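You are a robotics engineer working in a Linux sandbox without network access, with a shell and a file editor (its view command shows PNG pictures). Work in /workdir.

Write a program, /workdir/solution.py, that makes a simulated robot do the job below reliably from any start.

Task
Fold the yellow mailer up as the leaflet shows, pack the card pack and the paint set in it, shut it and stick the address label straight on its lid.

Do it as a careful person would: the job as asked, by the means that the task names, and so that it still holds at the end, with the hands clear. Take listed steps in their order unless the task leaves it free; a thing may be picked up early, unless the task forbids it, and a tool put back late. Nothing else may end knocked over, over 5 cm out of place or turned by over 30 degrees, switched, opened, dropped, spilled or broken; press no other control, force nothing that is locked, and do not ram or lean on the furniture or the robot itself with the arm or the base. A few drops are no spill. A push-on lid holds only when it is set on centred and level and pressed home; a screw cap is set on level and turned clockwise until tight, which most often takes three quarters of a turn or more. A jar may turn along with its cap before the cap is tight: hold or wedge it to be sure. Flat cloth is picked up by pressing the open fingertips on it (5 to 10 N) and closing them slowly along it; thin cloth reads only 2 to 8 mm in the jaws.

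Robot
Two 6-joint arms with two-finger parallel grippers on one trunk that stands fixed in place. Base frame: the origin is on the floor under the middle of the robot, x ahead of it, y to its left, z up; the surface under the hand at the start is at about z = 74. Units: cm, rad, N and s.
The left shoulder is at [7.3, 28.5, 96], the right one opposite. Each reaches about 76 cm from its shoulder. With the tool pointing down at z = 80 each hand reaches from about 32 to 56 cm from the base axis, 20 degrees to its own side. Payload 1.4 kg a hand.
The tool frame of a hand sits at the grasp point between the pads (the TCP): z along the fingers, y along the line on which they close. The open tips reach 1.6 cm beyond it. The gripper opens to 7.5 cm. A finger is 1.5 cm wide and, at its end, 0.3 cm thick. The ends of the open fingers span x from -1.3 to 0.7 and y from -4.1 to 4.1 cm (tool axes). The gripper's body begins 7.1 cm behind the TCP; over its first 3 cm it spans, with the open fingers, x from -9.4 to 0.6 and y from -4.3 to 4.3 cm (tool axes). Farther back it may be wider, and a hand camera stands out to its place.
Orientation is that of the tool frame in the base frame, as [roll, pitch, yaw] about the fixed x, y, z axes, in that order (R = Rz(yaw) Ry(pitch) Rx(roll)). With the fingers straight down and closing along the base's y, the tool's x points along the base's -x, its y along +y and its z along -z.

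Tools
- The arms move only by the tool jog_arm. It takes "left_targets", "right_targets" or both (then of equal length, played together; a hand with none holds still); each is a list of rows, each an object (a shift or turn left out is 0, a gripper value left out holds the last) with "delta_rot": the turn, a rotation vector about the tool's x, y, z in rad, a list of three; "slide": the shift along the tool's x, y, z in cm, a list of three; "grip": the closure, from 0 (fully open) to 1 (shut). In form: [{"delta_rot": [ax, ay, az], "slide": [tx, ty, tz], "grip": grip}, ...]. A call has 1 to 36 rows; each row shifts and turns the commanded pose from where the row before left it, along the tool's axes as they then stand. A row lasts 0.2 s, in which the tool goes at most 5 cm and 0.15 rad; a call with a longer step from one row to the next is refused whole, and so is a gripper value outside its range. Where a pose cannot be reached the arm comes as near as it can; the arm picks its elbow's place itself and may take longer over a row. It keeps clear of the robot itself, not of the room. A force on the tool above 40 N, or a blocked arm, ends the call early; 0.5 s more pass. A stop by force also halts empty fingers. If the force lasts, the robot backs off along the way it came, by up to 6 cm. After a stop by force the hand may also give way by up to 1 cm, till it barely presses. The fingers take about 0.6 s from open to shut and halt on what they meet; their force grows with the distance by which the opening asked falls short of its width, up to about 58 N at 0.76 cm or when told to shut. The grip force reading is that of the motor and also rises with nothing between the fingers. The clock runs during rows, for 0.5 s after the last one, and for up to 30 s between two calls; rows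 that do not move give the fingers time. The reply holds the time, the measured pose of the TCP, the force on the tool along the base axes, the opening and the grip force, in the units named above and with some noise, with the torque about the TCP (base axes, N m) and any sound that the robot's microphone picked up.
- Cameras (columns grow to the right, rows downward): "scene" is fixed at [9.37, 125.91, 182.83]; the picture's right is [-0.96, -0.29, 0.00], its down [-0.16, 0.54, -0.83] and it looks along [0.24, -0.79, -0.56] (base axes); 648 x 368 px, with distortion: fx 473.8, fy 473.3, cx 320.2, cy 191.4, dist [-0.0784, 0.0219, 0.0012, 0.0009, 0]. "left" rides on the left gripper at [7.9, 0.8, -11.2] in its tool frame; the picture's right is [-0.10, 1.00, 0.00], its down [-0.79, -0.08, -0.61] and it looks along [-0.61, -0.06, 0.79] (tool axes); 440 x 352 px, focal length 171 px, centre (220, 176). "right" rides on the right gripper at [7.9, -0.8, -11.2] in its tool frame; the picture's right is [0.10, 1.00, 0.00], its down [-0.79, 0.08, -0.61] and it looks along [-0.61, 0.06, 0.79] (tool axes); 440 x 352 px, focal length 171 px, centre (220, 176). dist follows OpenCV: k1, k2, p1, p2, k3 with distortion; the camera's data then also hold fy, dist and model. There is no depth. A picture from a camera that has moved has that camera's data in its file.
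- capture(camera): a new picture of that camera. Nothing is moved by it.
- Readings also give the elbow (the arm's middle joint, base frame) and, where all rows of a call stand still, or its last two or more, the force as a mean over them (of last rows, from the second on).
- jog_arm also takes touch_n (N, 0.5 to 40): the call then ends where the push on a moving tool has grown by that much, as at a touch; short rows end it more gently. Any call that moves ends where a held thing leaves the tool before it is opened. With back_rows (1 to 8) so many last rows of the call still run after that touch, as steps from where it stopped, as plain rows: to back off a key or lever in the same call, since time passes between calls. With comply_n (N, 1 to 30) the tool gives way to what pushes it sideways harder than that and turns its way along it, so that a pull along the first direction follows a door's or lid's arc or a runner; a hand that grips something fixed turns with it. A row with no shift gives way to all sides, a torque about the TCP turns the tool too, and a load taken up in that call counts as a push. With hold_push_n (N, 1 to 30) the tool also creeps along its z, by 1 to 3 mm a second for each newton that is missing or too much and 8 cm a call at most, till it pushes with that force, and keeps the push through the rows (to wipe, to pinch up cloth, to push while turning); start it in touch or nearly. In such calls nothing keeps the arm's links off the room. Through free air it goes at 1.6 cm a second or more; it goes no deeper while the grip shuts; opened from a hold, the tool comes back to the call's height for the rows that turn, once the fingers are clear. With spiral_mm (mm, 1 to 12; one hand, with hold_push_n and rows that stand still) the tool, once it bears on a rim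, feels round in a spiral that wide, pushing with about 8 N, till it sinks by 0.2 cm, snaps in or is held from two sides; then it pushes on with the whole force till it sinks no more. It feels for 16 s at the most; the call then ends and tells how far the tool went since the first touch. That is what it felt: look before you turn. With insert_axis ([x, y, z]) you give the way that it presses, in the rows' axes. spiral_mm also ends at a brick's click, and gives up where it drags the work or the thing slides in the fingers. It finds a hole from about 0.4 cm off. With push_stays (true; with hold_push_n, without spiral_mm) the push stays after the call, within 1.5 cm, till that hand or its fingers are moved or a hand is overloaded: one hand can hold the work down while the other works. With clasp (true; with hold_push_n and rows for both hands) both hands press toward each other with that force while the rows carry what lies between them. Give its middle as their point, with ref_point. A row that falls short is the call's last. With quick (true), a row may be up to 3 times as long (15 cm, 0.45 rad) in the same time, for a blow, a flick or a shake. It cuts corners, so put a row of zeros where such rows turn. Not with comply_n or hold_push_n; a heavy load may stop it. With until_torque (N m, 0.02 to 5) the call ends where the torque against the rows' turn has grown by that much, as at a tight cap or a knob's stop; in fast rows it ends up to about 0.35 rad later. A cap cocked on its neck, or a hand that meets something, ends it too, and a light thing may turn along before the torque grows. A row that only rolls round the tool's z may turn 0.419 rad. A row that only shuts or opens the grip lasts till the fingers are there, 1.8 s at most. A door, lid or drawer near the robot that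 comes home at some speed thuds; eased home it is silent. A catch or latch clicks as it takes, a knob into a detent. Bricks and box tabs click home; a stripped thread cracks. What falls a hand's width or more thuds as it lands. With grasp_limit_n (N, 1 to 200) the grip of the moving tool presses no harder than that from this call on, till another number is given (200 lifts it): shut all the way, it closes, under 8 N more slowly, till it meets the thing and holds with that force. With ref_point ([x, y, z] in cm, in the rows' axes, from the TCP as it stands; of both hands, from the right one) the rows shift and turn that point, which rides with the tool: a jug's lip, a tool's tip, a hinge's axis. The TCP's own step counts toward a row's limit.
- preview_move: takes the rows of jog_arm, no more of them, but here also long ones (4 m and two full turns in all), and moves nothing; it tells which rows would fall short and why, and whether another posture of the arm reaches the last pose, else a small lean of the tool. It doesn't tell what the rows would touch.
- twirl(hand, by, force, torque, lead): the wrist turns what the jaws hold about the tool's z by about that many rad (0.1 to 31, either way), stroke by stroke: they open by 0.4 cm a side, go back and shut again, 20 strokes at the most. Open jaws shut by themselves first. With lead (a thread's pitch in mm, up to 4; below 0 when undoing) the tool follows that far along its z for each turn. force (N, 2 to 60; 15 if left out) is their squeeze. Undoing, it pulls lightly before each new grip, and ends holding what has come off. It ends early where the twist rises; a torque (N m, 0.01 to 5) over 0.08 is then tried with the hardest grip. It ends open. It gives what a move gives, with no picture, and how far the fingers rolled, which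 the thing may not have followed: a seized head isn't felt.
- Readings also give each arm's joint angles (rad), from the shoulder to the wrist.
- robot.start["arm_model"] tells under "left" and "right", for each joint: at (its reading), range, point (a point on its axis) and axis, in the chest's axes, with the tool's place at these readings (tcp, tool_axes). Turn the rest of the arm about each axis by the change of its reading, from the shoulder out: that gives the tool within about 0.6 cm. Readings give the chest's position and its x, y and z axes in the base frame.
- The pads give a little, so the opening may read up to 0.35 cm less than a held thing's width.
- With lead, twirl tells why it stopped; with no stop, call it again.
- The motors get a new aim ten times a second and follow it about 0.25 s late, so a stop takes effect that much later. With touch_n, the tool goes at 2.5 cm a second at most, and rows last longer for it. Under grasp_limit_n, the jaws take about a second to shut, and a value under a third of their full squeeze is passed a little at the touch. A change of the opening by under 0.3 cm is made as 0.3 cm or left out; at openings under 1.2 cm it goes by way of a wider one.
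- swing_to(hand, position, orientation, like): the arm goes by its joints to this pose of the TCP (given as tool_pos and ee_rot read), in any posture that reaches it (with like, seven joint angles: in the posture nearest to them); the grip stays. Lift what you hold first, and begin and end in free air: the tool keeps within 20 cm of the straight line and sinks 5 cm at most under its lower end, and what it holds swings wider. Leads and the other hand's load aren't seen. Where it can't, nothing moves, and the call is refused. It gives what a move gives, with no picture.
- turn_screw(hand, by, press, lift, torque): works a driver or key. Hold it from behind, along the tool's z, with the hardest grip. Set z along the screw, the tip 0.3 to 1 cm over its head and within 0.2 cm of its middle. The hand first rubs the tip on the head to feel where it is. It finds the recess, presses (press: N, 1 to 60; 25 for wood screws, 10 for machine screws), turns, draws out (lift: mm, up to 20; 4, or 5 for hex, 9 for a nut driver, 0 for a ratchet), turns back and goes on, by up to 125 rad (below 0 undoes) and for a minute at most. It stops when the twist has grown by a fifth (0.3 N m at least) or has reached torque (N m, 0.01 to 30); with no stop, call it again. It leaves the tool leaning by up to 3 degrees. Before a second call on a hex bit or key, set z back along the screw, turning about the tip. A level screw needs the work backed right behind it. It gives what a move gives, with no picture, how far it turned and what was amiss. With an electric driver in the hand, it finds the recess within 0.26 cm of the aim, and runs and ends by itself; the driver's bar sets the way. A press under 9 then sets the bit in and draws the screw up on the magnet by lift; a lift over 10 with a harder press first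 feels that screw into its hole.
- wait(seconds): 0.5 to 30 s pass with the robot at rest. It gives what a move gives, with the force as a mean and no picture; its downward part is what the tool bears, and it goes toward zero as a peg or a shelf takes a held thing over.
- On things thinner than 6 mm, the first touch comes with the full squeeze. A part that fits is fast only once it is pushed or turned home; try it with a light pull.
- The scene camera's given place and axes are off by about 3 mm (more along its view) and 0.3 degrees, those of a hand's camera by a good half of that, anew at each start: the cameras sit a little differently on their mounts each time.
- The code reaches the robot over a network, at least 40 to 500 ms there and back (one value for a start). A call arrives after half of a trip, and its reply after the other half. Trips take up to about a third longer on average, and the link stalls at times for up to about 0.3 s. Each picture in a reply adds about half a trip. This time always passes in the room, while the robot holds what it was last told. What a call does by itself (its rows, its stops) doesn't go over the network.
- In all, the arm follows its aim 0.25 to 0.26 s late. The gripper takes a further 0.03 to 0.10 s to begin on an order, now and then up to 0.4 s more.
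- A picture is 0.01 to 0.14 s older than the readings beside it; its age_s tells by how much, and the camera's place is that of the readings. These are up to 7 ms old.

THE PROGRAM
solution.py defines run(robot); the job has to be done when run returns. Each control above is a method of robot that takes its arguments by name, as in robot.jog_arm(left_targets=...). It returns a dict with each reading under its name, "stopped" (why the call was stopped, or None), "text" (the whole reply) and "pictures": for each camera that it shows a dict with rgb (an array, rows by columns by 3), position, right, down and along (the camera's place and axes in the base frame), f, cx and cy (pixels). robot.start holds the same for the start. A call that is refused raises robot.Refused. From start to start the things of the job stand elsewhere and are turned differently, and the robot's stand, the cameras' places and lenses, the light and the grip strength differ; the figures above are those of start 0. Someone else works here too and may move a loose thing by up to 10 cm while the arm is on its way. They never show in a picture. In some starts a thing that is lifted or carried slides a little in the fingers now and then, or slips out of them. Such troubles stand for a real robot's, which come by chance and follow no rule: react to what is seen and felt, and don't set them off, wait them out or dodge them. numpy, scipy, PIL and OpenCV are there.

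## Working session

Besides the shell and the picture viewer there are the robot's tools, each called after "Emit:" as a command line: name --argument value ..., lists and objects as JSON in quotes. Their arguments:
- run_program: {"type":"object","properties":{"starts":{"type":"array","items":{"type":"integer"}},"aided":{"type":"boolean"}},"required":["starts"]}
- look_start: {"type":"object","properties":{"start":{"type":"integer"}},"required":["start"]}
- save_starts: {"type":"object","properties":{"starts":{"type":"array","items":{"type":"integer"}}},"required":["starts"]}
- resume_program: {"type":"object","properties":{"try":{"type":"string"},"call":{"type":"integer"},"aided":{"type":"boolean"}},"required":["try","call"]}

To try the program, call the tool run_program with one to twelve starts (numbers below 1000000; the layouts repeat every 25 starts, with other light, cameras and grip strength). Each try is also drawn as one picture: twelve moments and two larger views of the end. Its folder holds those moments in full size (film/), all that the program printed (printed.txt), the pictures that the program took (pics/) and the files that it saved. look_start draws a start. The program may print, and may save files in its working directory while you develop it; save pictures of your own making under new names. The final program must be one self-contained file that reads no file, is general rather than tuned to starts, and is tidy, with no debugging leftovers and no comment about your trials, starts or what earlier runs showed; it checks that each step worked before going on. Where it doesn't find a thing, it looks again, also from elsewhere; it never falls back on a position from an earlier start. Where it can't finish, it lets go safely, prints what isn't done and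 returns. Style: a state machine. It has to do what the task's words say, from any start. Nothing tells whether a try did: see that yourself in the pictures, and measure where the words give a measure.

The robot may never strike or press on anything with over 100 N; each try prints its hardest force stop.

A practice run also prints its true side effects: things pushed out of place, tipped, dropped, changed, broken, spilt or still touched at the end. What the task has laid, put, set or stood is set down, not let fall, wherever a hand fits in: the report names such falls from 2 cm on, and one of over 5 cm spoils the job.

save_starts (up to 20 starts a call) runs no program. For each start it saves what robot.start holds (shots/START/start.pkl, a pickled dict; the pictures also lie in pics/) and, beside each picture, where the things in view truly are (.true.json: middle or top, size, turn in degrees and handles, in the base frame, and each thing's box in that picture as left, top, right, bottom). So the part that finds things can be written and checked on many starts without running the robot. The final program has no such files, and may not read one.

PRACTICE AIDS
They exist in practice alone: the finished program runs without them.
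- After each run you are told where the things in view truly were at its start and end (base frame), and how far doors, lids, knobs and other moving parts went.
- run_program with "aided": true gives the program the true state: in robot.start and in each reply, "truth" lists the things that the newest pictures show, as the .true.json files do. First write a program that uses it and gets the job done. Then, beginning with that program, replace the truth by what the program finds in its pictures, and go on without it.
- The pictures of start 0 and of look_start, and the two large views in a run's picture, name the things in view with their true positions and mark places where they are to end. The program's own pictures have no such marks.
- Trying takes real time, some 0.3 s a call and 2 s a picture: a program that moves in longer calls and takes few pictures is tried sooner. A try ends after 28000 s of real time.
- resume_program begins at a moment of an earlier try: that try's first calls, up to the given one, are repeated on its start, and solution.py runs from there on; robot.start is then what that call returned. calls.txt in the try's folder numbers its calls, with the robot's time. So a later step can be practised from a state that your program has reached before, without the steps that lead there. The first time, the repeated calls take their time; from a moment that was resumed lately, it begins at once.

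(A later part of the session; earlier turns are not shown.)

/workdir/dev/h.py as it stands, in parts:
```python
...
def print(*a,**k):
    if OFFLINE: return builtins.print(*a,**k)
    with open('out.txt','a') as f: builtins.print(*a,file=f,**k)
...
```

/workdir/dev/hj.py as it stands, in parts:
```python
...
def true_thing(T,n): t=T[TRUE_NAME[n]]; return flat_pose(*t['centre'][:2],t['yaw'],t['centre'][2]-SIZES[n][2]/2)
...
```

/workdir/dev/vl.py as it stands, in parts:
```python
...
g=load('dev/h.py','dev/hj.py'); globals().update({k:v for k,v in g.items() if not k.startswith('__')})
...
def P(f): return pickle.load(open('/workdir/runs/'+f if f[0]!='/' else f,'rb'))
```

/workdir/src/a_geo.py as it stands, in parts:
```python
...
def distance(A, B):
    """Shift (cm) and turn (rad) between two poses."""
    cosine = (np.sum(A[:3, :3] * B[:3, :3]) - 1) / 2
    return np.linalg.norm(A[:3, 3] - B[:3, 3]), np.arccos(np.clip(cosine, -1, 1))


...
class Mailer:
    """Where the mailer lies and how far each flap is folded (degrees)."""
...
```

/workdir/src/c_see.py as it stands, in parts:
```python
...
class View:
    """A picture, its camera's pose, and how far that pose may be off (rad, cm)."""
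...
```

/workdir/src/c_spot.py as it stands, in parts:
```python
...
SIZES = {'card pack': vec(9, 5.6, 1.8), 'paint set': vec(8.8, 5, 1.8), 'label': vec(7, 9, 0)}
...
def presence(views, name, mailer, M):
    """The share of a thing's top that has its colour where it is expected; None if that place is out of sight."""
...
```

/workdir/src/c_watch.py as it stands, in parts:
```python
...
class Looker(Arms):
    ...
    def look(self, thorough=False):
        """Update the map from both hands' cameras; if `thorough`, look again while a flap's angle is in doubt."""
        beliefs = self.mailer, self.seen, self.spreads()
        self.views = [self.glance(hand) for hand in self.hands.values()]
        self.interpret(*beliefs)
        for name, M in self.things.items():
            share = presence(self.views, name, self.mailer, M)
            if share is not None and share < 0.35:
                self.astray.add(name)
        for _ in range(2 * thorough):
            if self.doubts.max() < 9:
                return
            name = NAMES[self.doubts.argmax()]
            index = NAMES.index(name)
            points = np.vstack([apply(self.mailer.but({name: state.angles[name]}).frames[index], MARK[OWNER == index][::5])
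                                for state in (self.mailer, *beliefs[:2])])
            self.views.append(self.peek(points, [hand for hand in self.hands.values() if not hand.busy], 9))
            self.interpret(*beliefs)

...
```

```bash
cd /workdir && cat src/c_spot.py && cat dev/hj.py | cut -c1-240 && ls runs | tail -12 && ls runs/070_start0 2>/dev/null | head -5
```

```text
# ---------------------------------------------------------------- finding the goods and the label

SIZES = {'card pack': vec(9, 5.6, 1.8), 'paint set': vec(8.8, 5, 1.8), 'label': vec(7, 9, 0)}
GRID = np.stack(np.meshgrid(np.arange(14.0, 90), np.arange(-62.0, 63), 0, indexing='ij'), -1)[:, :, 0]


def solid(size):
    """Corners of a box that stands on the origin."""
    return np.array(list(product((-0.5, 0.5), (-0.5, 0.5), (0, 1)))) * size


def likeness(view, name, mailer):
    """How much each pixel has the colour of a thing: white, teal, or more orange than the mailer."""
    hue, saturation, value = cv2.split(cv2.cvtColor(view.rgb / 255, cv2.COLOR_RGB2HSV))
    if name == 'label':
        return ramp(saturation, 0.24, 0.14) * ramp(value * (1 - saturation) / float(np.quantile(value, 0.98)), 0.52, 0.64)
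    if name == 'paint set':
        return ramp(saturation, 0.3, 0.42) * ramp(np.abs(hue - 190), 19, 13) * ramp(value, 0.08, 0.14)
    on_mailer = cv2.dilate(view.cover(apply(mailer.frames, CORNERS)), np.ones((7, 7))) > 0
    yellow = np.quantile(np.r_[hue[on_mailer & (view.card > 0.5)], 44], 0.35)
    top = np.where(on_mailer, yellow - 3, 50).astype(np.float32)
    return ramp(saturation, 0.42, 0.52) * ramp(hue, 12, 20) * ramp(top - hue, 0, 3) * ramp(value, 0.1, 0.2)


def without_holes(layer):
    outlines = cv2.findContours((layer > 0.5).astype(np.uint8), cv2.RETR_EXTERNAL, cv2.CHAIN_APPROX_SIMPLE)[0]
    filled = cv2.drawContours(np.zeros(layer.shape, np.uint8), outlines, -1, 1, cv2.FILLED)
    return np.maximum(layer, cv2.erode(cv2.morphologyEx(filled, cv2.MORPH_CLOSE, np.ones((5, 5))), np.ones((3, 3))))


def from_above(view, layer, z):
    """A layer of a picture, laid out on a level grid of centimetres."""
    return view.at(layer, view.project(GRID + z * Z))


def outline_step(view, layer, corners, offsets):
    """How much higher a layer is just inside a convex shape's outline than outside, and the outline's length."""
    hull = cv2.convexHull(view.project(corners).astype(np.float32))[:, 0]
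    along = np.roll(hull, -1, 0) - hull
    lengths = np.linalg.norm(along, axis=1) + 1e-6
    points = hull + np.multiply.outer(np.arange(0.5, 12) / 12, along)
    across = np.multiply.outer(offsets, along[:, ::-1] * (1, -1) / lengths[:, None])[:, None]
    pixels = np.stack([points - across, points + across])
    inside, beyond = view.at(layer, pixels)
    shown = np.all((pixels > 0) & (pixels < np.subtract(layer.shape[::-1], 1)), (0, -1))
    return np.mean((inside - beyond) * shown, (0, 1)) @ lengths, lengths.sum()


def spot(views, name, mailer, z, area):
    """A thing that lies at a height within an area of the grid: how much of its outline shows, and its pose."""
    size, layers = SIZES[name], [without_holes(likeness(view, name, mailer)) for view in views]

    def overlap(x):
        return sum(view.total(layer, [apply(flat_pose(*x, z), solid(size))]) for view, layer in zip(views, layers))

    def steps(x, offsets):
        corners = apply(flat_pose(*x, z), solid(size))
        return np.array([outline_step(view, layer, corners, offsets) for view, layer in zip(views, layers)]).T

    def sharpness(x):
        return steps(x, (0.7, 1.5, 3, 5))[0].sum()

    top = sum(from_above(view, layer, z + size[2]) for view, layer in zip(views, layers))
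    peaks = (cv2.GaussianBlur(top, (0, 0), 2) - cv2.GaussianBlur(top, (0, 0), 5)) * area
    peaks *= peaks == cv2.dilate(peaks, np.ones((7, 7)))
    found = [(0, None)]
    for xy in GRID.reshape(-1, 3)[np.argsort(-peaks, None)[:min(3, np.sum(peaks > 0.1))], :2]:
        starts = [climb(overlap, (*xy, yaw), (1, 1, 10), 2)[0] for yaw in (0, 60, 120)]
        x = climb(sharpness, max(starts, key=sharpness), (0.5, 0.5, 4), 4)[0]
        step, length = steps(x, (1, 2.5))
        found.append((np.max(step / (length + 20)), flat_pose(*x, z)))
    return max(found, key=lambda pair: pair[0])


def in_sight(mailer, eye, points):
    met, behind = sight_lines(mailer.frames, eye, points)
    return ~np.any(met & (behind > 0.4), 0)


def presence(views, name, mailer, M):
    """The share of a thing's top that has its colour where it is expected; None if that place is out of sight."""
    points = apply(M, np.array(list(product(*[np.linspace(-0.4, 0.4, 6)] * 2, [1]))) * SIZES[name])
    found = shown = 0
    for view in views:
        pixels, sight = view.project(points), view.camera[:3, 3] - M[:3, 3]
        weights = in_sight(mailer, view.camera[:3, 3], points) * view.at(view.unblocked, pixels)
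        weights *= ramp(unit(sight)[2], 0.3, 0.5) * ramp(np.linalg.norm(sight), 50, 30)
        if weights.any():
            found, shown = found + weights @ view.at(without_holes(likeness(view, name, mailer)), pixels), shown + weights.sum()
    return found / shown if shown > 0.3 * len(points) else None


def free_table(views):
    """Where the table's mat begins in front of the robot, and how far back its middle is bare."""
    mat = np.max([from_above(view, view.rgb[..., 1] / (view.rgb[..., 0] + 2) * view.clear, TABLE) for view in views], 0) > 1.09
    bare = mat | (np.max([from_above(view, view.card, TABLE) for view in views], 0) > 0.5)
    xs, ys = GRID[:, 0, 0], np.abs(GRID[0, :, 1])
    blocked = (bare[:, ys < 13].mean(1) < 0.8) & (xs > 58) | (xs == xs[-1])
    return xs[np.argmax(mat[:, ys < 32].mean(1) > 0.25)], xs[np.argmax(blocked)] - 1

import time
TRUE_NAME={'card pack':'card pack','paint set':'paint set','label':'address label'}
def true_thing(T,n): t=T[TRUE_NAME[n]]; return flat_pose(*t['centre'][:2],t['yaw'],t['centre'][2]-SIZES[n][2]/2)
def pl(M): return '%.1f %.1f %.0f'%(M[0,3],M[1,3],yaw_of(M))
def dpl(A,B): D=inv(A)@B; return '%.2f %.2f %.1f°'%(D[0,3],D[1,3],yaw_of(D))
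ORACLE=False; RESUME={}; STOP_AT=None
_look=Looker.interpret; _track=track; _fit=Looker.fit_arms; _notice=Looker.notice; _survey=Looker.survey
def _tr(views,mailer,former,spreads):
    cams=[v.camera for v in views]; r=_track(views,mailer,former,spreads); TRACKS.append((cams,mailer.place,dict(mailer.angles),spreads,(agreement(views,r[0]),r[1],dict(former.angles)))); return r
TRACKS=[]
def _lk(self,*beliefs):
    sp=self.robot; TRACKS.clear(); n0=sp.n-len(self.views)-(len(self.views)-2); t0=time.process_time()
    try: _look(self,*beliefs)
    except Trouble:
        if not ORACLE: raise
    finally:
        if TRACKS:
            fresh=[n for n,k in sp.stamp.items() if k>n0]; sp.fresh={n:sp.truth[n] for n in fresh}
            T=sp.mailer(); T=T.but({'place':self.G@T.place}); m=self.mailer; cams,P0,A0,spreads,r=TRACKS[0]; known=[TN[n[14:]] for n in fresh if n[14:] in TN]
            pickle.dump(dict(pics=[v.picture for v in self.views],cams=cams,dark=[v.dark>0 for v in self.views],clear=[v.clear>0 for v in self.views],prior=(P0,A0),spreads=spreads,true=(T.place,T.angles),known=known,tilt=sp.truth['yellow ma
            bad=' '.join('%s %.0f>%.0f(%.0f)'%(short(n),A0[n],m.angles[n],T.angles[n]) for n in known if abs(m.angles[n]-T.angles[n])>6 and n not in self.locked)+''.join(' ?%s%.0f'%(short(n),d) for n,d in zip(NAMES,self.doubts) if d>=9)
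            print(' LOOK #%d %.0fs cpu%.1f fit %s off %s | %s | ERR %s'%(sp.n,sp.time,time.process_time()-t0,' '.join('%.2f'%t[-1][0] for t in TRACKS),dpl(T.place,m.place),show_angles({n:T.angles[n] for n in NAMES if n in known and n not in
    if ORACLE: self.mailer=self.seen=Mailer(T.place,{**A0,**{n:T.angles[n] for n in known}}); self.doubts*=0
def _ft(self,shots,passes):
    sp=self.robot; t0=time.process_time()
    pickle.dump(dict(shots=[(s.hand.side,s.q,s.hand.mount,s.picture) for s in shots],errors={s:h.errors for s,h in self.hands.items()},place=self.mailer.place,true=sp.mailer().place,truth=sp.truth),open('cal_%04d.pkl'%sp.n,'wb'))
    r=_fit(self,shots,passes); T=sp.mailer().place; self.G=self.mailer.place@inv(T)
    print(' FIT #%d %.0fs cpu%.0f share %.2f true %s gauge %s'%(sp.n,sp.time,time.process_time()-t0,r,pl(T),dpl(T,self.mailer.place))); return r
def _nt(self,name,expected=None):
    M,ok=_notice(self,name,expected); sp=self.robot
    if TRUE_NAME[name] in sp.truth:
        T=self.G@true_thing(sp.truth,name)
        pickle.dump(dict(pics=[v.picture for v in self.views[-3:]],cams=[v.camera for v in self.views[-3:]],name=name,true=T,mailer=(self.mailer.place,self.mailer.angles),expected=expected),open('thing_%04d_%s.pkl'%(sp.n,name[0]),'wb'))
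        print(' NOTICE #%d'%sp.n,name,ok,'true',pl(T),'z%.1f'%T[2,3],'off',None if M is None else dpl(T,M)+' dz%.1f'%(M[2,3]-T[2,3]),'in box frame',dpl(self.G@sp.mailer().place,T))
    return M,ok
def _sv(self): _survey(self); print(' SURVEY edge',self.table_edge,'far',inv(self.obstacles['leaflet'][0])[0,3]-11)
if not OFFLINE: Looker.interpret=_lk; Looker.fit_arms=_ft; Looker.notice=_nt; Looker.survey=_sv; track=_tr
class Stop(Exception): pass
def _wrap(name,st):
    (action,*args),nxt,back=st
    def act(job,*a):
        if name==STOP_AT: raise Stop
        if name not in getattr(job,'passed',()) or name.startswith('make'): checkpoint(job,name)
        action(job,*a); flush_efforts(); job.passed=getattr(job,'passed',set())|{name}
    return (act,*args),nxt,back
STATES={n:_wrap(n,s) for n,s in STATES.items()}
_effort=Rehearsal.effort; EFFORTS=[]
def _ef(self,phase):
    IMAGINING.append(1); P=self.mailer.place
    try: e=_effort(self,phase)
    finally: IMAGINING.pop()
    EFFORTS.append('%.0f %.0f %.0f: %s'%(P[0,3],P[1,3],yaw_of(P),'%.1f'%e if e<999 else 'x%d'%(len(phase)-e//1000))); return e
Rehearsal.effort=_ef
_pm=Job.place_mailer; _slide=Folder.slide_path
def flush_efforts():
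    if EFFORTS and not QUIET: print(' EFFORTS',' | '.join(EFFORTS))
    EFFORTS.clear()
def _sp(self,goal):
    flush_efforts(); r=_slide(self,goal)
    if not QUIET: print(' SLIDE',pl(self.mailer.place),'>',pl(goal),len(r))
    return r
Folder.slide_path=_sp
def prepare(job): pass
def run(robot):
    if START in RESUME and robot.start.get('time',1)>0: job,state=restore(robot,*RESUME[START])
    else: job,state=Job(Spy(robot)),next(iter(STATES)); job.G=np.eye(4)
    prepare(job)
    try: undone=work(job,state)
    except Stop: undone='stopped'
    except Exception:
        import traceback; undone='CRASH'; print(traceback.format_exc())
    print('END',undone,'t=%.0f'%job.robot.time); builtins.print('END',undone)

_choose=Folder.choose
QUIET=False; IMAGINING=[]
_imagine=Folder.imagine
def _im(self,*a):
    IMAGINING.append(1)
    try: return _imagine(self,*a)
    finally: IMAGINING.pop()
Folder.imagine=_im
def eases(self,w,touching,partner):
    P=np.array([k[0] for k in w.keys]); o=self.other(w.hand); p=o.balls(None if o.busy else o.parking) if partner is None else partner
    return np.minimum(w.hand.room(P),self.clearance(w.hand,P,np.array([k[1] for k in w.keys]),np.array([k[2].frames for k in w.keys]),touching,p)),p
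def _ch(self,ways,touching,what,partner=None):
    if QUIET or IMAGINING: return _choose(self,ways,touching,what,partner)
    try: w=_choose(self,ways,touching,what,partner)
    except Trouble:
        w=max(ways,key=lambda w:eases(self,w,touching,partner)[0].min()); e,p=eases(self,w,touching,partner); j=int(np.argmin(e)); print('  best',e.round(1),w.hand.name,desc(w.settings),why(self,w.hand,*w.keys[j],touching,p)); raise
    e,p=eases(self,w,touching,partner); j=int(np.argmin(e))
    print(' >',what,w.hand.name,desc(w.settings),'cost %.1f'%w.cost,'k%d'%j,why(self,w.hand,*w.keys[j],touching,p)); return w
def why(self,hand,M,o,m,touching,partner):
    q,mg=inverse(hand.side,M); q=q-hand.errors[:6]; r=np.minimum(q-LIMITS[:,0],LIMITS[:,1]-q); out=[(20*(r.min()-.06),'j%d'%(r.argmin()+1)),(2*mg-1.2,'reach')]
    C=arm_balls(hand.side,M,o); F=FINGERS
    for n,ob in self.obstacles.items():
        g=outside(ob,C)-RADII
        if n in touching: g[:F]=99
        out.append((g.min(),'%s/%s'%(n,ball(g.argmin()))))
    g=panel_gaps(m.frames,C)-RADII; g[np.array([n in touching for n in NAMES])|('table' in touching)&(m.frames[:,2,2]>.995),:F]=99; a,b=np.unravel_index(g.argmin(),g.shape); out.append((g.min(),'%s/%s'%(short(NAMES[a]),ball(b))))
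    if partner is not None: out.append(((cdist(C,partner.reshape(-1,3))-RADII[:,None]-np.resize(RADII,partner.size//3)).min()-1,'other'))
    return ' '.join('%s:%.1f'%(n,v) for v,n in sorted(out)[:2])
def ball(i):
    F=2*len(FINGER)
    return 'finger%d'%(i%len(FINGER)) if i<F else 'body' if i<F+10 else 'cam' if i<F+14 else 'link%d'%(i-F-14)
def desc(s):
    if isinstance(s,np.ndarray) and s.shape==(4,4) and abs(s[2,2])>.5: return 'xy %.1f %.1f yaw %.0f tilt %.0f'%(s[0,3],s[1,3],yaw_of(s),np.degrees(np.arccos(abs(s[2,2]))))
    if isinstance(s,np.ndarray) and s.shape==(4,4): return 'at %.1f %.1f slant %.0f f%d'%(s[0,3],s[1,3],np.degrees(np.arctan2(-s[0,2],-s[1,2])),np.sign(np.cross(Z,s[:3,2])@s[:3,0]))
    if isinstance(s,np.ndarray) and s.shape==(3,3): return 'yaw %.0f tilt %.0f'%(yaw_of(s),np.degrees(np.arccos(abs(s[2,2]))))
    if isinstance(s,np.ndarray) and s.shape==(3,): return '%.1f/%.1f'%tuple(s[:2])
    if isinstance(s,float): return '%.3g'%s
    if isinstance(s,dict): return ' '.join('%s=%.0f'%(short(n),v) for n,v in s.items() if n!='place')
    if isinstance(s,(tuple,list)): return '('+', '.join(desc(x) for x in s)+')'
    return str(s)
Folder.choose=_ch
_route=Arms.route
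def _rt(self,hand,goal,opening):
    try: return _route(self,hand,goal,opening)
    except Trouble:
        o=max(opening,hand.target.opening); p=self.other(hand).balls(); qs=[inverse(hand.side,M)[0] for M in (hand.target.pose,goal)]
        print('  NOWAY',hand.name,qs[0],qs[1],hand.target.pose[:3,3],goal[:3,3],'cargo',len(hand.cargo),'|',' | '.join(why(self,hand,chain(hand.side,qs[0]*(1-t)+qs[1]*t)[0],o,self.mailer,[],p) for t in (0,.1,.3,.5,.7,.9,1)),show_angles(self
Arms.route=_rt
069_start2
069_start21
069_start6
069_start8
070_start0
070_start1
070_start11
070_start15
070_start2
070_start21
070_start6
070_start8
cal_0023.pkl
cal_0059.pkl
calls.txt
ck_0.pkl
ck_111.pkl
```

```bash
cd /workdir && cat dev/h.py | cut -c1-220; cat dev/r1.py | head -30 | cut -c1-200; cat dev/vl.py | head -40 | cut -c1-200
```

```text
# ======================= dev harness
import builtins, os, pickle, sys, types
np.set_printoptions(precision=2, suppress=True, linewidth=170)
OFFLINE='/runs/' not in os.getcwd()
START=0 if OFFLINE else int(os.getcwd().split('start')[-1]); VAR=START//25
def print(*a,**k):
    if OFFLINE: return builtins.print(*a,**k)
    with open('out.txt','a') as f: builtins.print(*a,file=f,**k)
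TN={'front wall':'front','back wall':'back','lid':'lid','tuck flap':'tuck'}
for _s,_w in((1,'right'),(-1,'left')):
    for _a,_b in(('front ear','front ear'),('back ear','back ear'),('lid wing','wing'),('outer wall','outer'),('wall top','rim'),('inner wall','inner')): TN[_w+' '+_a]=(_b,_s)
def short(n): return n[:2] if isinstance(n,str) else 'LR'[n[1]>0]+''.join(w[0] for w in n[0].split())
def show_angles(A): return ' '.join('%s=%.0f'%(short(n),v) for n,v in A.items() if abs(v)>1.4)
class Spy:
    "counts calls, keeps the newest truth, logs"
    def __init__(s,robot,n=0):
        s.robot=robot; s.n=n; s.start=robot.start; s.Refused=robot.Refused; s.truth={}; s.job=None; s.fresh={}; s.time=0; s.note(robot.start)
    def note(s,r):
        s.last=r; s.time=r.get('time',s.time); s.fresh={t['name']:t for t in r.get('truth',[])}; s.truth.update(s.fresh); s.stamp={**s.__dict__.get('stamp',{}),**dict.fromkeys(s.fresh,s.n)}
    def __getattr__(s,name):
        f=getattr(s.robot,name)
        def g(**k):
            r=f(**k); s.n+=1; s.note(r)
            for l in r['text'].split('\n'):
                if any(w in l for w in ('lick','sound','thud','heard')): print('  SOUND #%d'%s.n,l[:100])
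            return r
        return g
    def angles(s,fresh=False): return {TN[n[14:]]:t['now'] for n,t in (s.fresh if fresh else s.truth).items() if 'now' in t and n[14:] in TN}
    def mailer(s):
        t=s.truth['yellow mailer']; m=Mailer(flat_pose(*t['centre'][:2],t['yaw']),s.angles())
        P=[(TN[n[14:]],u['centre']) for n,u in s.fresh.items() if 'now' in u]
        if len(P)>3 and t['tilt']<2:
            c=lambda n:np.r_[(PANELS[n][3].min(0)+PANELS[n][3].max(0))/2,.15]
            L=np.array([apply(inv(m.place)@m.frames[NAMES.index(n)],c(n)) for n,_ in P])[:,:2]; W=np.array([p for _,p in P])[:,:2]
            L=L-L.mean(0); W=W-W.mean(0); yaw=np.degrees(np.arctan2((L[:,0]*W[:,1]-L[:,1]*W[:,0]).sum(),(L*W).sum()))
            m=m.but({'place':flat_pose(*t['centre'][:2],t['yaw']+np.clip(wrap(yaw-t['yaw']),-.5,.5))})
        return m
_play=Arms.play
VERBOSE=True; OBS=True
def _logged(self,paths,**o):
    stop=_play(self,paths,**o); sp=self.robot; r=sp.last
    if VERBOSE or stop:
        B=self.mailer.place; out='#%d %.0fs'%(sp.n,sp.time)
        for h in paths:
            M=h.pose; W=paths[h][-1].pose
            out+=' %s %s miss %s %.1f° F %s o%.2f'%(h.name[0],apply(inv(B)@M,(0,0,TIP)).round(1),(B[:3,:3].T@(apply(M,(0,0,TIP))-apply(W,(0,0,TIP)))).round(2),np.degrees(distance(M,W)[1]),(B[:3,:3].T@r[h.name+'_wrist_for
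            d=distance(h.commanded,h.read)
            if d[0]>3: out+=' lag%.1f/%.2f'%d
        extra=[l for l in r['text'].split('\n') if not l.startswith(('left','right','chest','time','truth','stopped')) or 'short' in l]
        A=sp.angles(True); old=getattr(self,'_shown',{}); ch={n:v for n,v in A.items() if abs(v-old.get(n,0))>1.5}; self._shown={**old,**ch}
        out+=' '+' '.join('%s=%.0f'%(short(n),v) for n,v in ch.items())
        t=sp.fresh.get('yellow mailer')
        if t:
            D=inv(B)@getattr(self,'G',np.eye(4))@flat_pose(*t['centre'][:2],t['yaw'],t['centre'][2]-.15)
            if np.linalg.norm(D[:3,3])>.35 or abs(yaw_of(D))>1.5 or t['tilt']>1: out+=' |box %.1f %.1f %.1f %.0f° t%.0f'%(*D[:3,3],yaw_of(D),t['tilt'])
        print(' '.join(out.split()).replace(' miss ',' m').replace('. ',' ').replace('.]',']').replace('[ ','['),(stop or '')[:75])
    return stop
Arms.play=_logged
def _register():
    m=types.ModuleType('sol'); sys.modules['sol']=m
    for k,v in list(globals().items()):
        if isinstance(v,type) and v.__module__ in(__name__,'sol'): v.__module__='sol'; setattr(m,k,v)
def checkpoint(job,tag=''):
    if OFFLINE: return
    _register(); sp=job.robot; keep=job.views; job.robot=None; job.views=job.views[-2:]
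    pickle.dump((job,sp.truth,tag),open('ck_%d.pkl'%sp.n,'wb')); job.robot=sp; job.views=keep
    print('== CK %d %s t=%.0f'%(sp.n,tag,sp.time),show_angles(sp.angles()))
def restore(robot,run,n):
    _register(); job,tr,tag=pickle.load(open('/workdir/runs/%s/ck_%d.pkl'%(run,n),'rb')); job.robot=Spy(robot,n); job.robot.truth={**tr,**job.robot.truth}; return job,tag
def next_variant():
    "successive runs take successive entries of dev/queue"
    q=open('/workdir/dev/queue').read().split(); open('/workdir/dev/queue','w').write(' '.join(q[1:])); print('VARIANT',q[0]); return q[0]

_jaws=Arms.jaws
def _lj(self,hand,o,**k):
    _jaws(self,hand,o,**k); sp=self.robot; r=sp.last
    if OFFLINE: return
    A=sp.angles(True); old=getattr(self,'_shown',{}); ch={n:v for n,v in A.items() if abs(v-old.get(n,0))>1.5}; self._shown={**old,**ch}
    s_=-hand.side; o_,m_,i_=(A.get((n,s_),np.nan) for n in('outer','rim','inner')); tab=' tab %.2f %.2f '%(9.32+6.12*cosd(o_)+.67*cosd(o_+m_)+6.19*cosd(o_+m_+i_),.15+6.12*sind(o_)+.67*sind(o_+m_)+6.19*sind(o_+m_+i_)-.15*
    print(tab+'#%d jaws %.2f>%.2f grip %.0f Fz %.0f'%(sp.n,o,hand.opening,r[hand.name+'_finger_force'],r[hand.name+'_wrist_force'][2]),' '.join('%s=%.0f'%(short(n),v) for n,v in ch.items()),(r['stopped'] or '')[:70])
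Arms.jaws=_lj
from vl import *
def views_of(d):
    vs=[]
    for pic,cam,dark,clear in zip(d['pics'],d['cams'],d['dark'],d['clear']):
        v=View(pic,cam); v.dark=dark.astype(np.float32); v.clear=clear.astype(np.float32); vs.append(v)
    return vs
def hull_mask(view,corners,shape):
    a,b=corners,np.roll(corners,-1,-2)
    t=np.clip((0.5-a[...,2:])/(b[...,2:]-a[...,2:]+1e-9),0,1)
    p=np.r_[a,a+t*(b-a)].reshape(-1,3); p=p[p[:,2]>0.49]
    m=np.zeros(shape,np.uint8)
    if len(p):
        L=view.picture; px=(p[:,:2]/p[:,2:]*L['f']+(L['cx'],L['cy']))/2-.5
        cv2.fillConvexPoly(m,cv2.convexHull((px*8).round().astype(np.int32)),1,shift=3)
    return m>0
def labels(view,frames):
    L=view.picture; H,W=view.card.shape; shape=(H//2,W//2)
    u,v=((2*np.arange(n)+1-c)/L['f'] for n,c in ((W//2,L['cx']),(H//2,L['cy'])))
    near=np.zeros(shape); lab=np.full(shape,-1); N=[]
    for i,M in enumerate(inv(view.camera)@frames):
        C=apply(M,CORNERS[i]); n=M[:3,2]; d=n@C[0]; s=-np.sign(d); N.append(s*frames[i][:3,2])
        slab=np.array([C+s*n*CARD/2,C-s*n*CARD/2])
        w=np.clip((n[0]*u+n[1]*v[:,None]+n[2])/d,1/max(C[:,2].max(),.5),1/max(C[:,2].min(),.5))
        m=hull_mask(view,slab,shape)&(w>near); near[m]=w[m]; lab[m]=np.where(hull_mask(view,slab[:1],shape),i,99)[m]
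    return lab,np.array(N),near
if __name__=='__main__':
    rows=[]; cut=[]
    for f in sorted(glob.glob('/workdir/runs/0[67][09]_*/look_*.pkl'))[::2]:
        d=P(f)
        if d['tilt']>2: continue
import glob,time
from off import *
g=load('dev/h.py','dev/hj.py'); globals().update({k:v for k,v in g.items() if not k.startswith('__')})
def draw(view,mailer,s=2,col=(255,0,0),im=None):
    if im is None: im=cv2.resize(view.picture['rgb'],None,fx=s,fy=s,interpolation=cv2.INTER_CUBIC)
    e=edges_in(view,[mailer],slice(None))
    for p in e.pixels[0][e.length[0]>0]:
        if abs(p).max()<2000: cv2.circle(im,tuple(((p+.5)*s*8-4).round().astype(int).tolist()),6,col,-1,cv2.LINE_AA,3)
    return im
def sheet(ims,c,out='/workdir/v/a.png'):
    h,w=max(i.shape[0] for i in ims),max(i.shape[1] for i in ims); ims=[np.pad(i,((0,h-i.shape[0]),(0,w-i.shape[1]),(0,0))) for i in ims]; ims+=[0*ims[0]]*(-len(ims)%c)
    cv2.imwrite(out,np.vstack([np.hstack(ims[i:i+c]) for i in range(0,len(ims),c)])[:,:,::-1])
def P(f): return pickle.load(open('/workdir/runs/'+f if f[0]!='/' else f,'rb'))
```

```bash
cd /workdir/dev && cat > t7.py <<'E'
from r1 import *
g['_register']()
import re
for run in sorted(glob.glob('/workdir/runs/070_*')):
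    cks=sorted((int(re.findall(r'ck_(\d+)',f)[0]),f) for f in glob.glob(run+'/ck_*.pkl'))
    out={n:[] for n in SIZES}
    for f in sorted(glob.glob(run+'/look_*.pkl')):
        n=int(f[-8:-4]); ck=[c for k,c in cks if k<=n]
        job,tr,tag=P(ck[-1]); d=P(f)
        vs=[View(p,c) for p,c in zip(d['pics'],d['cams'])]
        m=Mailer(*d['true'])
        for name,M in job.things.items():
            s=presence(vs,name,m,M)
            if s is not None:
                T=job.G@true_thing(tr,name); out[name].append('%d:%.2f%s'%(n,s,'' if distance(T,M)[0]<1 else '(moved %.0f)'%distance(T,M)[0]) if s<.8 else '.')
    print(run[-11:]); [print('  ',n,' '.join(v).replace('. ','.')[:400]) for n,v in out.items()]
E
timeout 550 python3 t7.py 2>&1 | tail -40
```

```text
/070_start0
   card pack .
   paint set 98:0.78 111:0.78 198:0.75 206:0.73 .222:0.79 295:0.78 335:0.79 468:0.79 ..
   label ..................................................757:0.66(moved 40) 780:0.77(moved 40) 803:0.75(moved 40) 825:0.72(moved 40)
/070_start1
   card pack .......................
   paint set ....157:0.55 .171:0.69 182:0.73 .............
   label .................................
070_start11
   card pack ..........................................638:0.62 644:0.56(moved 3) 648:0.58(moved 3)
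   paint set ...113:0.65 .............242:0.39 251:0.41 265:0.44 ....306:0.62 .....434:0.70 445:0.74 448:0.75 459:0.75 462:0.68 ..585:0.44 ....
   label .....................................792:0.00(moved 28) 812:0.00(moved 28) 831:0.00(moved 28) 851:0.00(moved 28)
070_start15
   card pack ......................
   paint set ..............224:0.74 ..........
   label ...............................
/070_start2
   card pack ...132:0.40 138:0.76 149:0.44 155:0.77 ..187:0.70 262:0.36 270:0.23 ....325:0.73 .480:0.19 ..607:0.73 738:0.80 748:0.54 ....
   paint set ...........270:0.77 278:0.79 312:0.74 325:0.74 391:0.75 480:0.72 483:0.73 ..748:0.74 761:0.69 772:0.74 775:0.56 ..
   label .........................................
070_start21
   card pack .......................
   paint set 109:0.53 121:0.47 124:0.50 137:0.54 168:0.63 .270:0.73 ...
   label ...................
/070_start6
   card pack 120:0.00(moved 7) 129:0.01(moved 7) 132:0.02(moved 7) 145:0.00(moved 7) 225:0.00(moved 7) 228:0.00(moved 7) 238:0.00(moved 7) 241:0.00(moved 7) 251:0.00(moved 7) 254:0.00(moved 7) 264:0.00(moved 7) 267:0.00(moved 7)
   paint set 179:0.00(moved 8) 191:0.00(moved 8) 203:0.00(moved 8) 215:0.00(moved 8) 225:0.00(moved 9) 228:0.00(moved 9) 238:0.00(moved 9) 241:0.00(moved 9) 251:0.00(moved 9) 254:0.00(moved 9) 264:0.00(moved 8) 267:0.00(moved 8)
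   label ...........................
/070_start8
   card pack ...................................
   paint set ......................280:0.77 ........388:0.71 .....
   label .................
```

```bash
cd /workdir && sed -i 's/share is not None and share < 0.35/share is not None and share < 0.12/' src/c_watch.py && dev/mk
```

```text
(no output)
```

Emit:
run_program --starts '[4,7,10,14]' --aided true

```text
start 4: the program ran to its end; ended at 2116 s after 1402 calls; force stops 0; side effects: none; picture: runs/071_start4/film.png
truly, at the start (base frame, cm): yellow mailer middle [36.9, -1.1, 74.1], turned -111.0 degrees; card pack middle [43.5, -38.3, 76.0], turned 16.0 degrees; yellow mailer inside top [37.3, -1.2, 74.3], turned -111.0 degrees; paint set middle [41.5, -28.5, 76.0], turned 9.0 degrees; address label middle [46.3, 36.0, 81.5], turned -122.0 degrees; yellow mailer front wall middle [28.6, 2.1, 74.1], turned to 0.0 degrees (shut 90.0, open 0.0); yellow mailer right wall top middle [31.2, -15.8, 74.1], turned to 0.0 degrees (shut 90.0, open 0.0); yellow mailer right inner wall middle [30.0, -18.9, 74.1], turned to 0.0 degrees (shut 90.0, open 0.0); yellow mailer right outer wall middle [32.4, -12.7, 74.1], turned to -0.0 degrees (shut 90.0, open 0.0); yellow mailer right back ear middle [41.0, -15.1, 74.1], turned to 0.0 degrees (shut 90.0, open 0.0); yellow mailer left front ear middle [32.8, 12.9, 74.1], turned to -0.0 degrees (shut 90.0, open 0.0); yellow mailer right front ear middle [24.5, -8.8, 74.1], turned to -0.0 degrees (shut 90.0, open 0.0); yellow mailer left outer wall middle [41.4, 10.5, 74.1], turned to -0.0 degrees (shut 90.0, open 0.0); yellow mailer right lid wing middle [49.8, -17.3, 74.1], turned to 0.0 degrees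 (shut 90.0, open 0.0); small goods board middle [42.5, -33.4, 74.5], turned 12.0 degrees; yellow mailer left wall top middle [42.6, 13.6, 74.1], turned to 0.0 degrees (shut 90.0, open 0.0)
truly, at the end (base frame, cm): address label middle [42.6, -1.8, 80.2], turned -99.0 degrees; small goods board middle [42.5, -33.4, 74.5], turned 12.0 degrees; label feeder middle [49.5, 34.0, 77.7], turned -122.0 degrees; yellow mailer right wall top middle [40.9, -10.7, 80.3], turned to 79.0 degrees (shut 90.0, open 0.0); yellow mailer right outer wall middle [40.8, -11.0, 77.2], turned to 89.6 degrees (shut 90.0, open 0.0); yellow mailer right inner wall middle [40.9, -10.3, 77.4], turned to 100.2 degrees (shut 90.0, open 0.0); yellow mailer left wall top middle [44.0, 7.1, 80.3], turned to 77.5 degrees (shut 90.0, open 0.0); yellow mailer left outer wall middle [44.0, 7.4, 77.2], turned to 89.7 degrees (shut 90.0, open 0.0); yellow mailer left inner wall middle [43.9, 6.7, 77.4], turned to 101.6 degrees (shut 90.0, open 0.0); folded painting t-shirt middle [42.0, 56.5, 77.1], turned -89.0 degrees; yellow mailer lid middle [42.5, -1.8, 80.0], turned to 91.2 degrees (shut 90.0, open 0.0); yellow mailer front wall middle [36.6, -0.7, 77.2], turned to 89.3 degrees (shut 90.0, open 0.0); folded painting t-shirt middle [43.0, 56.9, 75.0], turned -91.0 degrees; blue ringed brush middle [62.0, -41.2, 76.1], turned -90.0 degrees; red ringed brush middle [62.0, -44.3, 76.1], turned -90.0 degrees; yellow ringed brush middle [62.0, -47.4, 76.1], turned -90.0 degrees
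truly, parts that move: yellow mailer front wall turns from 90 (shut) to 0 (open) degrees: 0 at the start, 0 to 147.3 on the way, 89.3 at the end; yellow mailer right wall top turns from 90 (shut) to 0 (open) degrees: 0 at the start, -2 to 89.8 on the way, 79 at the end; yellow mailer right inner wall turns from 90 (shut) to 0 (open) degrees: 0 at the start, 0 to 138.9 on the way, 100.2 at the end; yellow mailer right outer wall turns from 90 (shut) to 0 (open) degrees: -0 at the start, -0.2 to 90.6 on the way, 89.6 at the end; yellow mailer right back ear turns from 90 (shut) to 0 (open) degrees: 0 at the start, 0 to 165.6 on the way, 89.5 at the end; yellow mailer left front ear turns from 90 (shut) to 0 (open) degrees: -0 at the start, -28.4 to 171.4 on the way, 89.5 at the end; yellow mailer right front ear turns from 90 (shut) to 0 (open) degrees: -0 at the start, -28.4 to 163.7 on the way, 89.5 at the end; yellow mailer left outer wall turns from 90 (shut) to 0 (open) degrees: -0 at the start, -0.2 to 106 on the way, 89.7 at the end
END None

start 7: the program ran to its end; ended at 1222 s after 857 calls; force stops 0; side effects: none; picture: runs/071_start7/film.png
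truly, at the start (base frame, cm): yellow mailer middle [40.0, -17.0, 74.1], turned -70.0 degrees; card pack middle [38.1, -46.6, 76.0], turned -113.0 degrees; yellow mailer inside top [40.3, -16.8, 74.3], turned -70.0 degrees; paint set middle [47.0, -51.1, 76.0], turned -120.0 degrees; address label middle [51.3, 18.0, 81.5], turned -102.0 degrees; yellow mailer left front ear middle [27.8, -9.0, 74.1], turned to -0.0 degrees (shut 90.0, open 0.0); yellow mailer left wall top middle [34.7, -2.1, 74.1], turned to 0.0 degrees (shut 90.0, open 0.0); yellow mailer left inner wall middle [33.6, 1.0, 74.1], turned to 0.0 degrees (shut 90.0, open 0.0); yellow mailer left outer wall middle [35.8, -5.3, 74.1], turned to -0.0 degrees (shut 90.0, open 0.0); yellow mailer right front ear middle [35.5, -30.9, 74.1], turned to -0.0 degrees (shut 90.0, open 0.0); yellow mailer front wall middle [31.6, -20.0, 74.1], turned to 0.0 degrees (shut 90.0, open 0.0); yellow mailer left back ear middle [44.4, -3.1, 74.1], turned to 0.0 degrees (shut 90.0, open 0.0); yellow mailer right outer wall middle [44.1, -28.7, 74.1], turned to -0.0 degrees (shut 90.0, open 0.0); yellow mailer right wall top middle [45.2, -31.8, 74.1], turned to 0.0 degrees (shut 90.0, open 0.0); yellow mailer right inner wall middle [46.4, -35.0, 74.1], turned to 0.0 degrees (shut 90.0, open 0.0); small goods board middle [42.5, -48.9, 74.5], turned -117.0 degrees
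truly, at the end (base frame, cm): yellow mailer middle [40.1, -4.9, 74.1], turned -105.0 degrees; card pack middle [39.6, -8.1, 75.2], turned -15.0 degrees; yellow mailer inside top [40.4, -5.0, 74.3], turned -105.0 degrees; paint set middle [41.4, -1.6, 75.2], turned -15.0 degrees; address label middle [40.7, -4.4, 82.8], turned -105.0 degrees; folded painting t-shirt middle [47.0, 41.5, 77.1], turned -89.0 degrees; folded painting t-shirt middle [48.0, 41.9, 75.0], turned -91.0 degrees; yellow mailer right wall top middle [37.7, -13.6, 80.3], turned to 85.6 degrees (shut 90.0, open 0.0); yellow mailer right lid wing middle [37.5, -12.5, 80.6], turned to 94.3 degrees (shut 90.0, open 0.0); label feeder middle [55.0, 17.2, 77.7], turned -102.0 degrees; yellow mailer right outer wall middle [37.6, -13.9, 77.2], turned to 89.6 degrees (shut 90.0, open 0.0); yellow mailer left wall top middle [42.5, 3.8, 80.3], turned to 76.6 degrees (shut 90.0, open 0.0); yellow mailer left lid wing middle [41.8, 3.2, 80.6], turned to 88.4 degrees (shut 90.0, open 0.0); yellow mailer left outer wall middle [42.5, 4.1, 77.2], turned to 89.7 degrees (shut 90.0, open 0.0); small goods board middle [42.5, -48.9, 74.5], turned -117.0 degrees; yellow mailer lid middle [40.6, -5.1, 82.6], turned to 65.0 degrees (shut 90.0, open 0.0)
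truly, parts that move: yellow mailer left front ear turns from 90 (shut) to 0 (open) degrees: -0 at the start, -17.4 to 164.1 on the way, 89.5 at the end; yellow mailer left wall top turns from 90 (shut) to 0 (open) degrees: 0 at the start, -2.1 to 85.6 on the way, 76.6 at the end; yellow mailer left inner wall turns from 90 (shut) to 0 (open) degrees: 0 at the start, 0 to 137.8 on the way, 102.5 at the end; yellow mailer left outer wall turns from 90 (shut) to 0 (open) degrees: -0 at the start, -0.3 to 98.1 on the way, 89.7 at the end; yellow mailer right front ear turns from 90 (shut) to 0 (open) degrees: -0 at the start, -17.4 to 169.7 on the way, 89.5 at the end; yellow mailer front wall turns from 90 (shut) to 0 (open) degrees: 0 at the start, 0 to 142.9 on the way, 89.3 at the end; yellow mailer left back ear turns from 90 (shut) to 0 (open) degrees: 0 at the start, 0 to 162 on the way, 89.5 at the end; yellow mailer right outer wall turns from 90 (shut) to 0 (open) degrees: -0 at the start, -0.2 to 90.6 on the way, 89.6 at the end
END stick the label on

start 10: the program ran to its end; ended at 1409 s after 666 calls; force stops 0; side effects: none; picture: runs/071_start10/film.png
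truly, at the start (base frame, cm): yellow mailer middle [41.2, -6.3, 74.1], turned -79.0 degrees; card pack middle [31.2, -38.0, 76.0], turned -168.0 degrees; yellow mailer inside top [41.6, -6.2, 74.3], turned -79.0 degrees; paint set middle [32.5, -47.9, 76.0], turned -175.0 degrees; address label middle [43.5, 23.0, 81.5], turned -94.0 degrees; yellow mailer left front ear middle [30.3, 3.4, 74.1], turned to -0.0 degrees (shut 90.0, open 0.0); yellow mailer left outer wall middle [38.8, 5.9, 74.1], turned to -0.0 degrees (shut 90.0, open 0.0); yellow mailer left wall top middle [38.2, 9.2, 74.1], turned to 0.0 degrees (shut 90.0, open 0.0); yellow mailer left inner wall middle [37.5, 12.5, 74.1], turned to 0.0 degrees (shut 90.0, open 0.0); yellow mailer front wall middle [32.5, -8.0, 74.1], turned to 0.0 degrees (shut 90.0, open 0.0); yellow mailer right front ear middle [34.8, -19.4, 74.1], turned to -0.0 degrees (shut 90.0, open 0.0); yellow mailer left back ear middle [47.6, 6.8, 74.1], turned to 0.0 degrees (shut 90.0, open 0.0); yellow mailer right wall top middle [44.3, -21.8, 74.1], turned to 0.0 degrees (shut 90.0, open 0.0); yellow mailer right inner wall middle [44.9, -25.0, 74.1], turned to 0.0 degrees (shut 90.0, open 0.0); yellow mailer right outer wall middle [43.6, -18.4, 74.1], turned to -0.0 degrees (shut 90.0, open 0.0); yellow mailer back wall middle [50.0, -4.5, 74.1], turned to -0.0 degrees (shut 90.0, open 0.0)
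truly, at the end (base frame, cm): yellow mailer middle [44.6, -10.1, 77.4], turned -74.0 degrees; card pack middle [31.2, -38.0, 76.0], turned -168.0 degrees; yellow mailer inside top [45.0, -9.9, 77.3], turned -74.0 degrees; paint set middle [32.5, -47.9, 76.0], turned -175.0 degrees; address label middle [43.5, 23.0, 81.5], turned -94.0 degrees; yellow mailer right front ear middle [43.8, -22.3, 83.5], turned to 1.4 degrees (shut 90.0, open 0.0); yellow mailer right outer wall middle [48.0, -22.0, 77.5], turned to 0.3 degrees (shut 90.0, open 0.0); yellow mailer right inner wall middle [50.7, -26.2, 79.8], turned to 67.8 degrees (shut 90.0, open 0.0); yellow mailer right wall top middle [48.9, -25.2, 77.5], turned to 0.5 degrees (shut 90.0, open 0.0); yellow mailer front wall middle [40.6, -11.1, 83.6], turned to 72.5 degrees (shut 90.0, open 0.0); yellow mailer right back ear middle [54.5, -17.4, 77.0], turned to 73.0 degrees (shut 90.0, open 0.0); yellow mailer back wall middle [52.3, -7.9, 74.5], turned to 39.7 degrees (shut 90.0, open 0.0); yellow mailer left front ear middle [40.2, -1.0, 82.8], turned to 71.1 degrees (shut 90.0, open 0.0); label feeder middle [47.3, 22.8, 77.7], turned -94.0 degrees; yellow mailer right lid wing middle [63.6, -15.6, 75.4], turned to 0.1 degrees (shut 90.0, open 0.0); small goods board middle [31.8, -42.9, 74.5], turned -172.0 degrees
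truly, parts that move: yellow mailer left front ear turns from 90 (shut) to 0 (open) degrees: -0 at the start, -11.2 to 160.2 on the way, 71.1 at the end; yellow mailer left outer wall turns from 90 (shut) to 0 (open) degrees: -0 at the start, -0.2 to 105.6 on the way, 40.7 at the end; yellow mailer left wall top turns from 90 (shut) to 0 (open) degrees: 0 at the start, -2.5 to 75.4 on the way, 39.4 at the end; yellow mailer left inner wall turns from 90 (shut) to 0 (open) degrees: 0 at the start, -9.1 to 137.8 on the way, 63.8 at the end; yellow mailer front wall turns from 90 (shut) to 0 (open) degrees: 0 at the start, 0 to 140.2 on the way, 72.5 at the end; yellow mailer right front ear turns from 90 (shut) to 0 (open) degrees: -0 at the start, -11.2 to 2.3 on the way, 1.4 at the end; yellow mailer left back ear turns from 90 (shut) to 0 (open) degrees: 0 at the start, 0 to 163.4 on the way, 90 at the end; yellow mailer right wall top turns from 90 (shut) to 0 (open) degrees: 0 at the start, -0.5 to 7.9 on the way, 0.5 at the end
END make room to fold the first side

start 14: the program ran to its end; ended at 512 s after 300 calls; force stops 0; side effects: none; picture: runs/071_start14/film.png
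truly, at the start (base frame, cm): yellow mailer middle [48.9, -10.4, 74.1], turned -113.0 degrees; card pack middle [41.9, -46.3, 76.0], turned -76.0 degrees; yellow mailer inside top [49.2, -10.5, 74.3], turned -113.0 degrees; paint set middle [51.8, -44.4, 76.0], turned -83.0 degrees; address label middle [50.5, 19.4, 81.5], turned -70.0 degrees; yellow mailer front wall middle [40.6, -6.9, 74.1], turned to 0.0 degrees (shut 90.0, open 0.0); yellow mailer left front ear middle [45.3, 3.8, 74.1], turned to -0.0 degrees (shut 90.0, open 0.0); yellow mailer right front ear middle [36.2, -17.6, 74.1], turned to -0.0 degrees (shut 90.0, open 0.0); yellow mailer left outer wall middle [53.7, 1.1, 74.1], turned to -0.0 degrees (shut 90.0, open 0.0); yellow mailer right outer wall middle [44.0, -21.8, 74.1], turned to -0.0 degrees (shut 90.0, open 0.0); yellow mailer left wall top middle [55.0, 4.2, 74.1], turned to 0.0 degrees (shut 90.0, open 0.0); yellow mailer right wall top middle [42.7, -24.9, 74.1], turned to 0.0 degrees (shut 90.0, open 0.0); yellow mailer left inner wall middle [56.3, 7.2, 74.1], turned to 0.0 degrees (shut 90.0, open 0.0); label feeder middle [54.1, 20.8, 77.7], turned -70.0 degrees; yellow mailer right inner wall middle [41.4, -27.9, 74.1], turned to 0.0 degrees (shut 90.0, open 0.0); small goods board middle [46.9, -45.3, 74.5], turned -80.0 degrees
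truly, at the end (base frame, cm): yellow mailer middle [45.0, -8.8, 74.2], turned -112.0 degrees; card pack middle [41.9, -46.3, 76.0], turned -76.0 degrees; yellow mailer inside top [45.4, -8.9, 74.3], turned -112.0 degrees; paint set middle [51.8, -44.4, 76.0], turned -83.0 degrees; address label middle [50.5, 19.4, 81.5], turned -70.0 degrees; yellow mailer front wall middle [36.7, -5.5, 74.2], turned to 0.1 degrees (shut 90.0, open 0.0); yellow mailer left front ear middle [41.2, 5.3, 74.2], turned to 0.3 degrees (shut 90.0, open 0.0); yellow mailer left outer wall middle [49.6, 2.7, 74.2], turned to 0.1 degrees (shut 90.0, open 0.0); yellow mailer left wall top middle [50.9, 5.9, 74.2], turned to -0.0 degrees (shut 90.0, open 0.0); yellow mailer right front ear middle [32.5, -16.3, 74.2], turned to 0.0 degrees (shut 90.0, open 0.0); yellow mailer left inner wall middle [52.2, 8.9, 74.2], turned to -0.0 degrees (shut 90.0, open 0.0); yellow mailer back wall middle [53.3, -12.1, 74.2], turned to -0.0 degrees (shut 90.0, open 0.0); yellow mailer right outer wall middle [40.4, -20.3, 74.2], turned to 0.1 degrees (shut 90.0, open 0.0); yellow mailer left back ear middle [57.5, -1.3, 74.2], turned to 0.1 degrees (shut 90.0, open 0.0); yellow mailer right wall top middle [39.1, -23.4, 74.2], turned to -0.1 degrees (shut 90.0, open 0.0); yellow mailer right back ear middle [48.8, -22.9, 74.2], turned to 0.1 degrees (shut 90.0, open 0.0)
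truly, parts that move: yellow mailer front wall turns from 90 (shut) to 0 (open) degrees: 0 at the start, 0 to 0.6 on the way, 0.1 at the end; yellow mailer left front ear turns from 90 (shut) to 0 (open) degrees: -0 at the start, -0 to 0.3 on the way, 0.3 at the end; yellow mailer right front ear turns from 90 (shut) to 0 (open) degrees: -0 at the start, -0 to -0 on the way, 0 at the end; yellow mailer left outer wall turns from 90 (shut) to 0 (open) degrees: -0 at the start, -0 to 0.2 on the way, 0.1 at the end; yellow mailer right outer wall turns from 90 (shut) to 0 (open) degrees: -0 at the start, -0 to 0.4 on the way, 0.1 at the end; yellow mailer left wall top turns from 90 (shut) to 0 (open) degrees: 0 at the start, 0 to 0 on the way, -0 at the end; yellow mailer right wall top turns from 90 (shut) to 0 (open) degrees: 0 at the start, -0.1 to 0 on the way, -0.1 at the end; yellow mailer left inner wall turns from 90 (shut) to 0 (open) degrees: 0 at the start, 0 to 0 on the way, -0 at the end
END make room to crease
```

```bash
cd /workdir; for s in 4 7 10 14; do echo "=== $s"; grep -E "Could not|END|NOWAY" runs/071_start$s/out.txt | cut -c1-200; done
```

```text
=== 4
Could not roll the first side wall over: the tabs do not click.
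Could not raise the back wall: no room to pinch a flap.
Could not raise the back wall: no room to pinch a flap.
Could not raise the back wall: no room to pinch a flap.
Could not raise the back wall: no room to pinch a flap.
Could not roll the first side wall over: the tabs do not click.
Could not roll the first side wall over: the tabs do not click.
Could not fold the right wing: the mailer does not look as it should.
END None t=2116
=== 7
Could not stick the label on: the label is not to be seen.
Could not stick the label on: the label is not to be seen.
Could not stick the label on: the label is not to be seen.
Could not stick the label on: the label is not to be seen.
Could not stick the label on: the label is not to be seen.
END stick the label on t=1221
=== 10
Could not make room to crease: a flap does not come off the table.
Could not raise the back wall: the back wall does not come up.
Could not roll the first side wall over: the tabs do not click.
Could not make room to fold the first side: the mailer does not look as it should.
Could not make room to fold the first side: the mailer does not look as it should.
Could not make room to fold the first side: the mailer does not look as it should.
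Could not raise the back wall: no room to pinch a flap.
Could not make room to fold the first side: the mailer does not look as it should.
Could not raise the back wall: no room to pinch a flap.
Could not make room to fold the first side: the mailer does not look as it should.
END make room to fold the first side t=1408
=== 14
Could not make room to crease: a flap does not come off the table.
Could not make room to crease: a flap does not come off the table.
Could not make room to crease: a flap does not come off the table.
Could not make room to crease: a flap does not come off the table.
Could not make room to crease: a flap does not come off the table.
END make room to crease t=512
```

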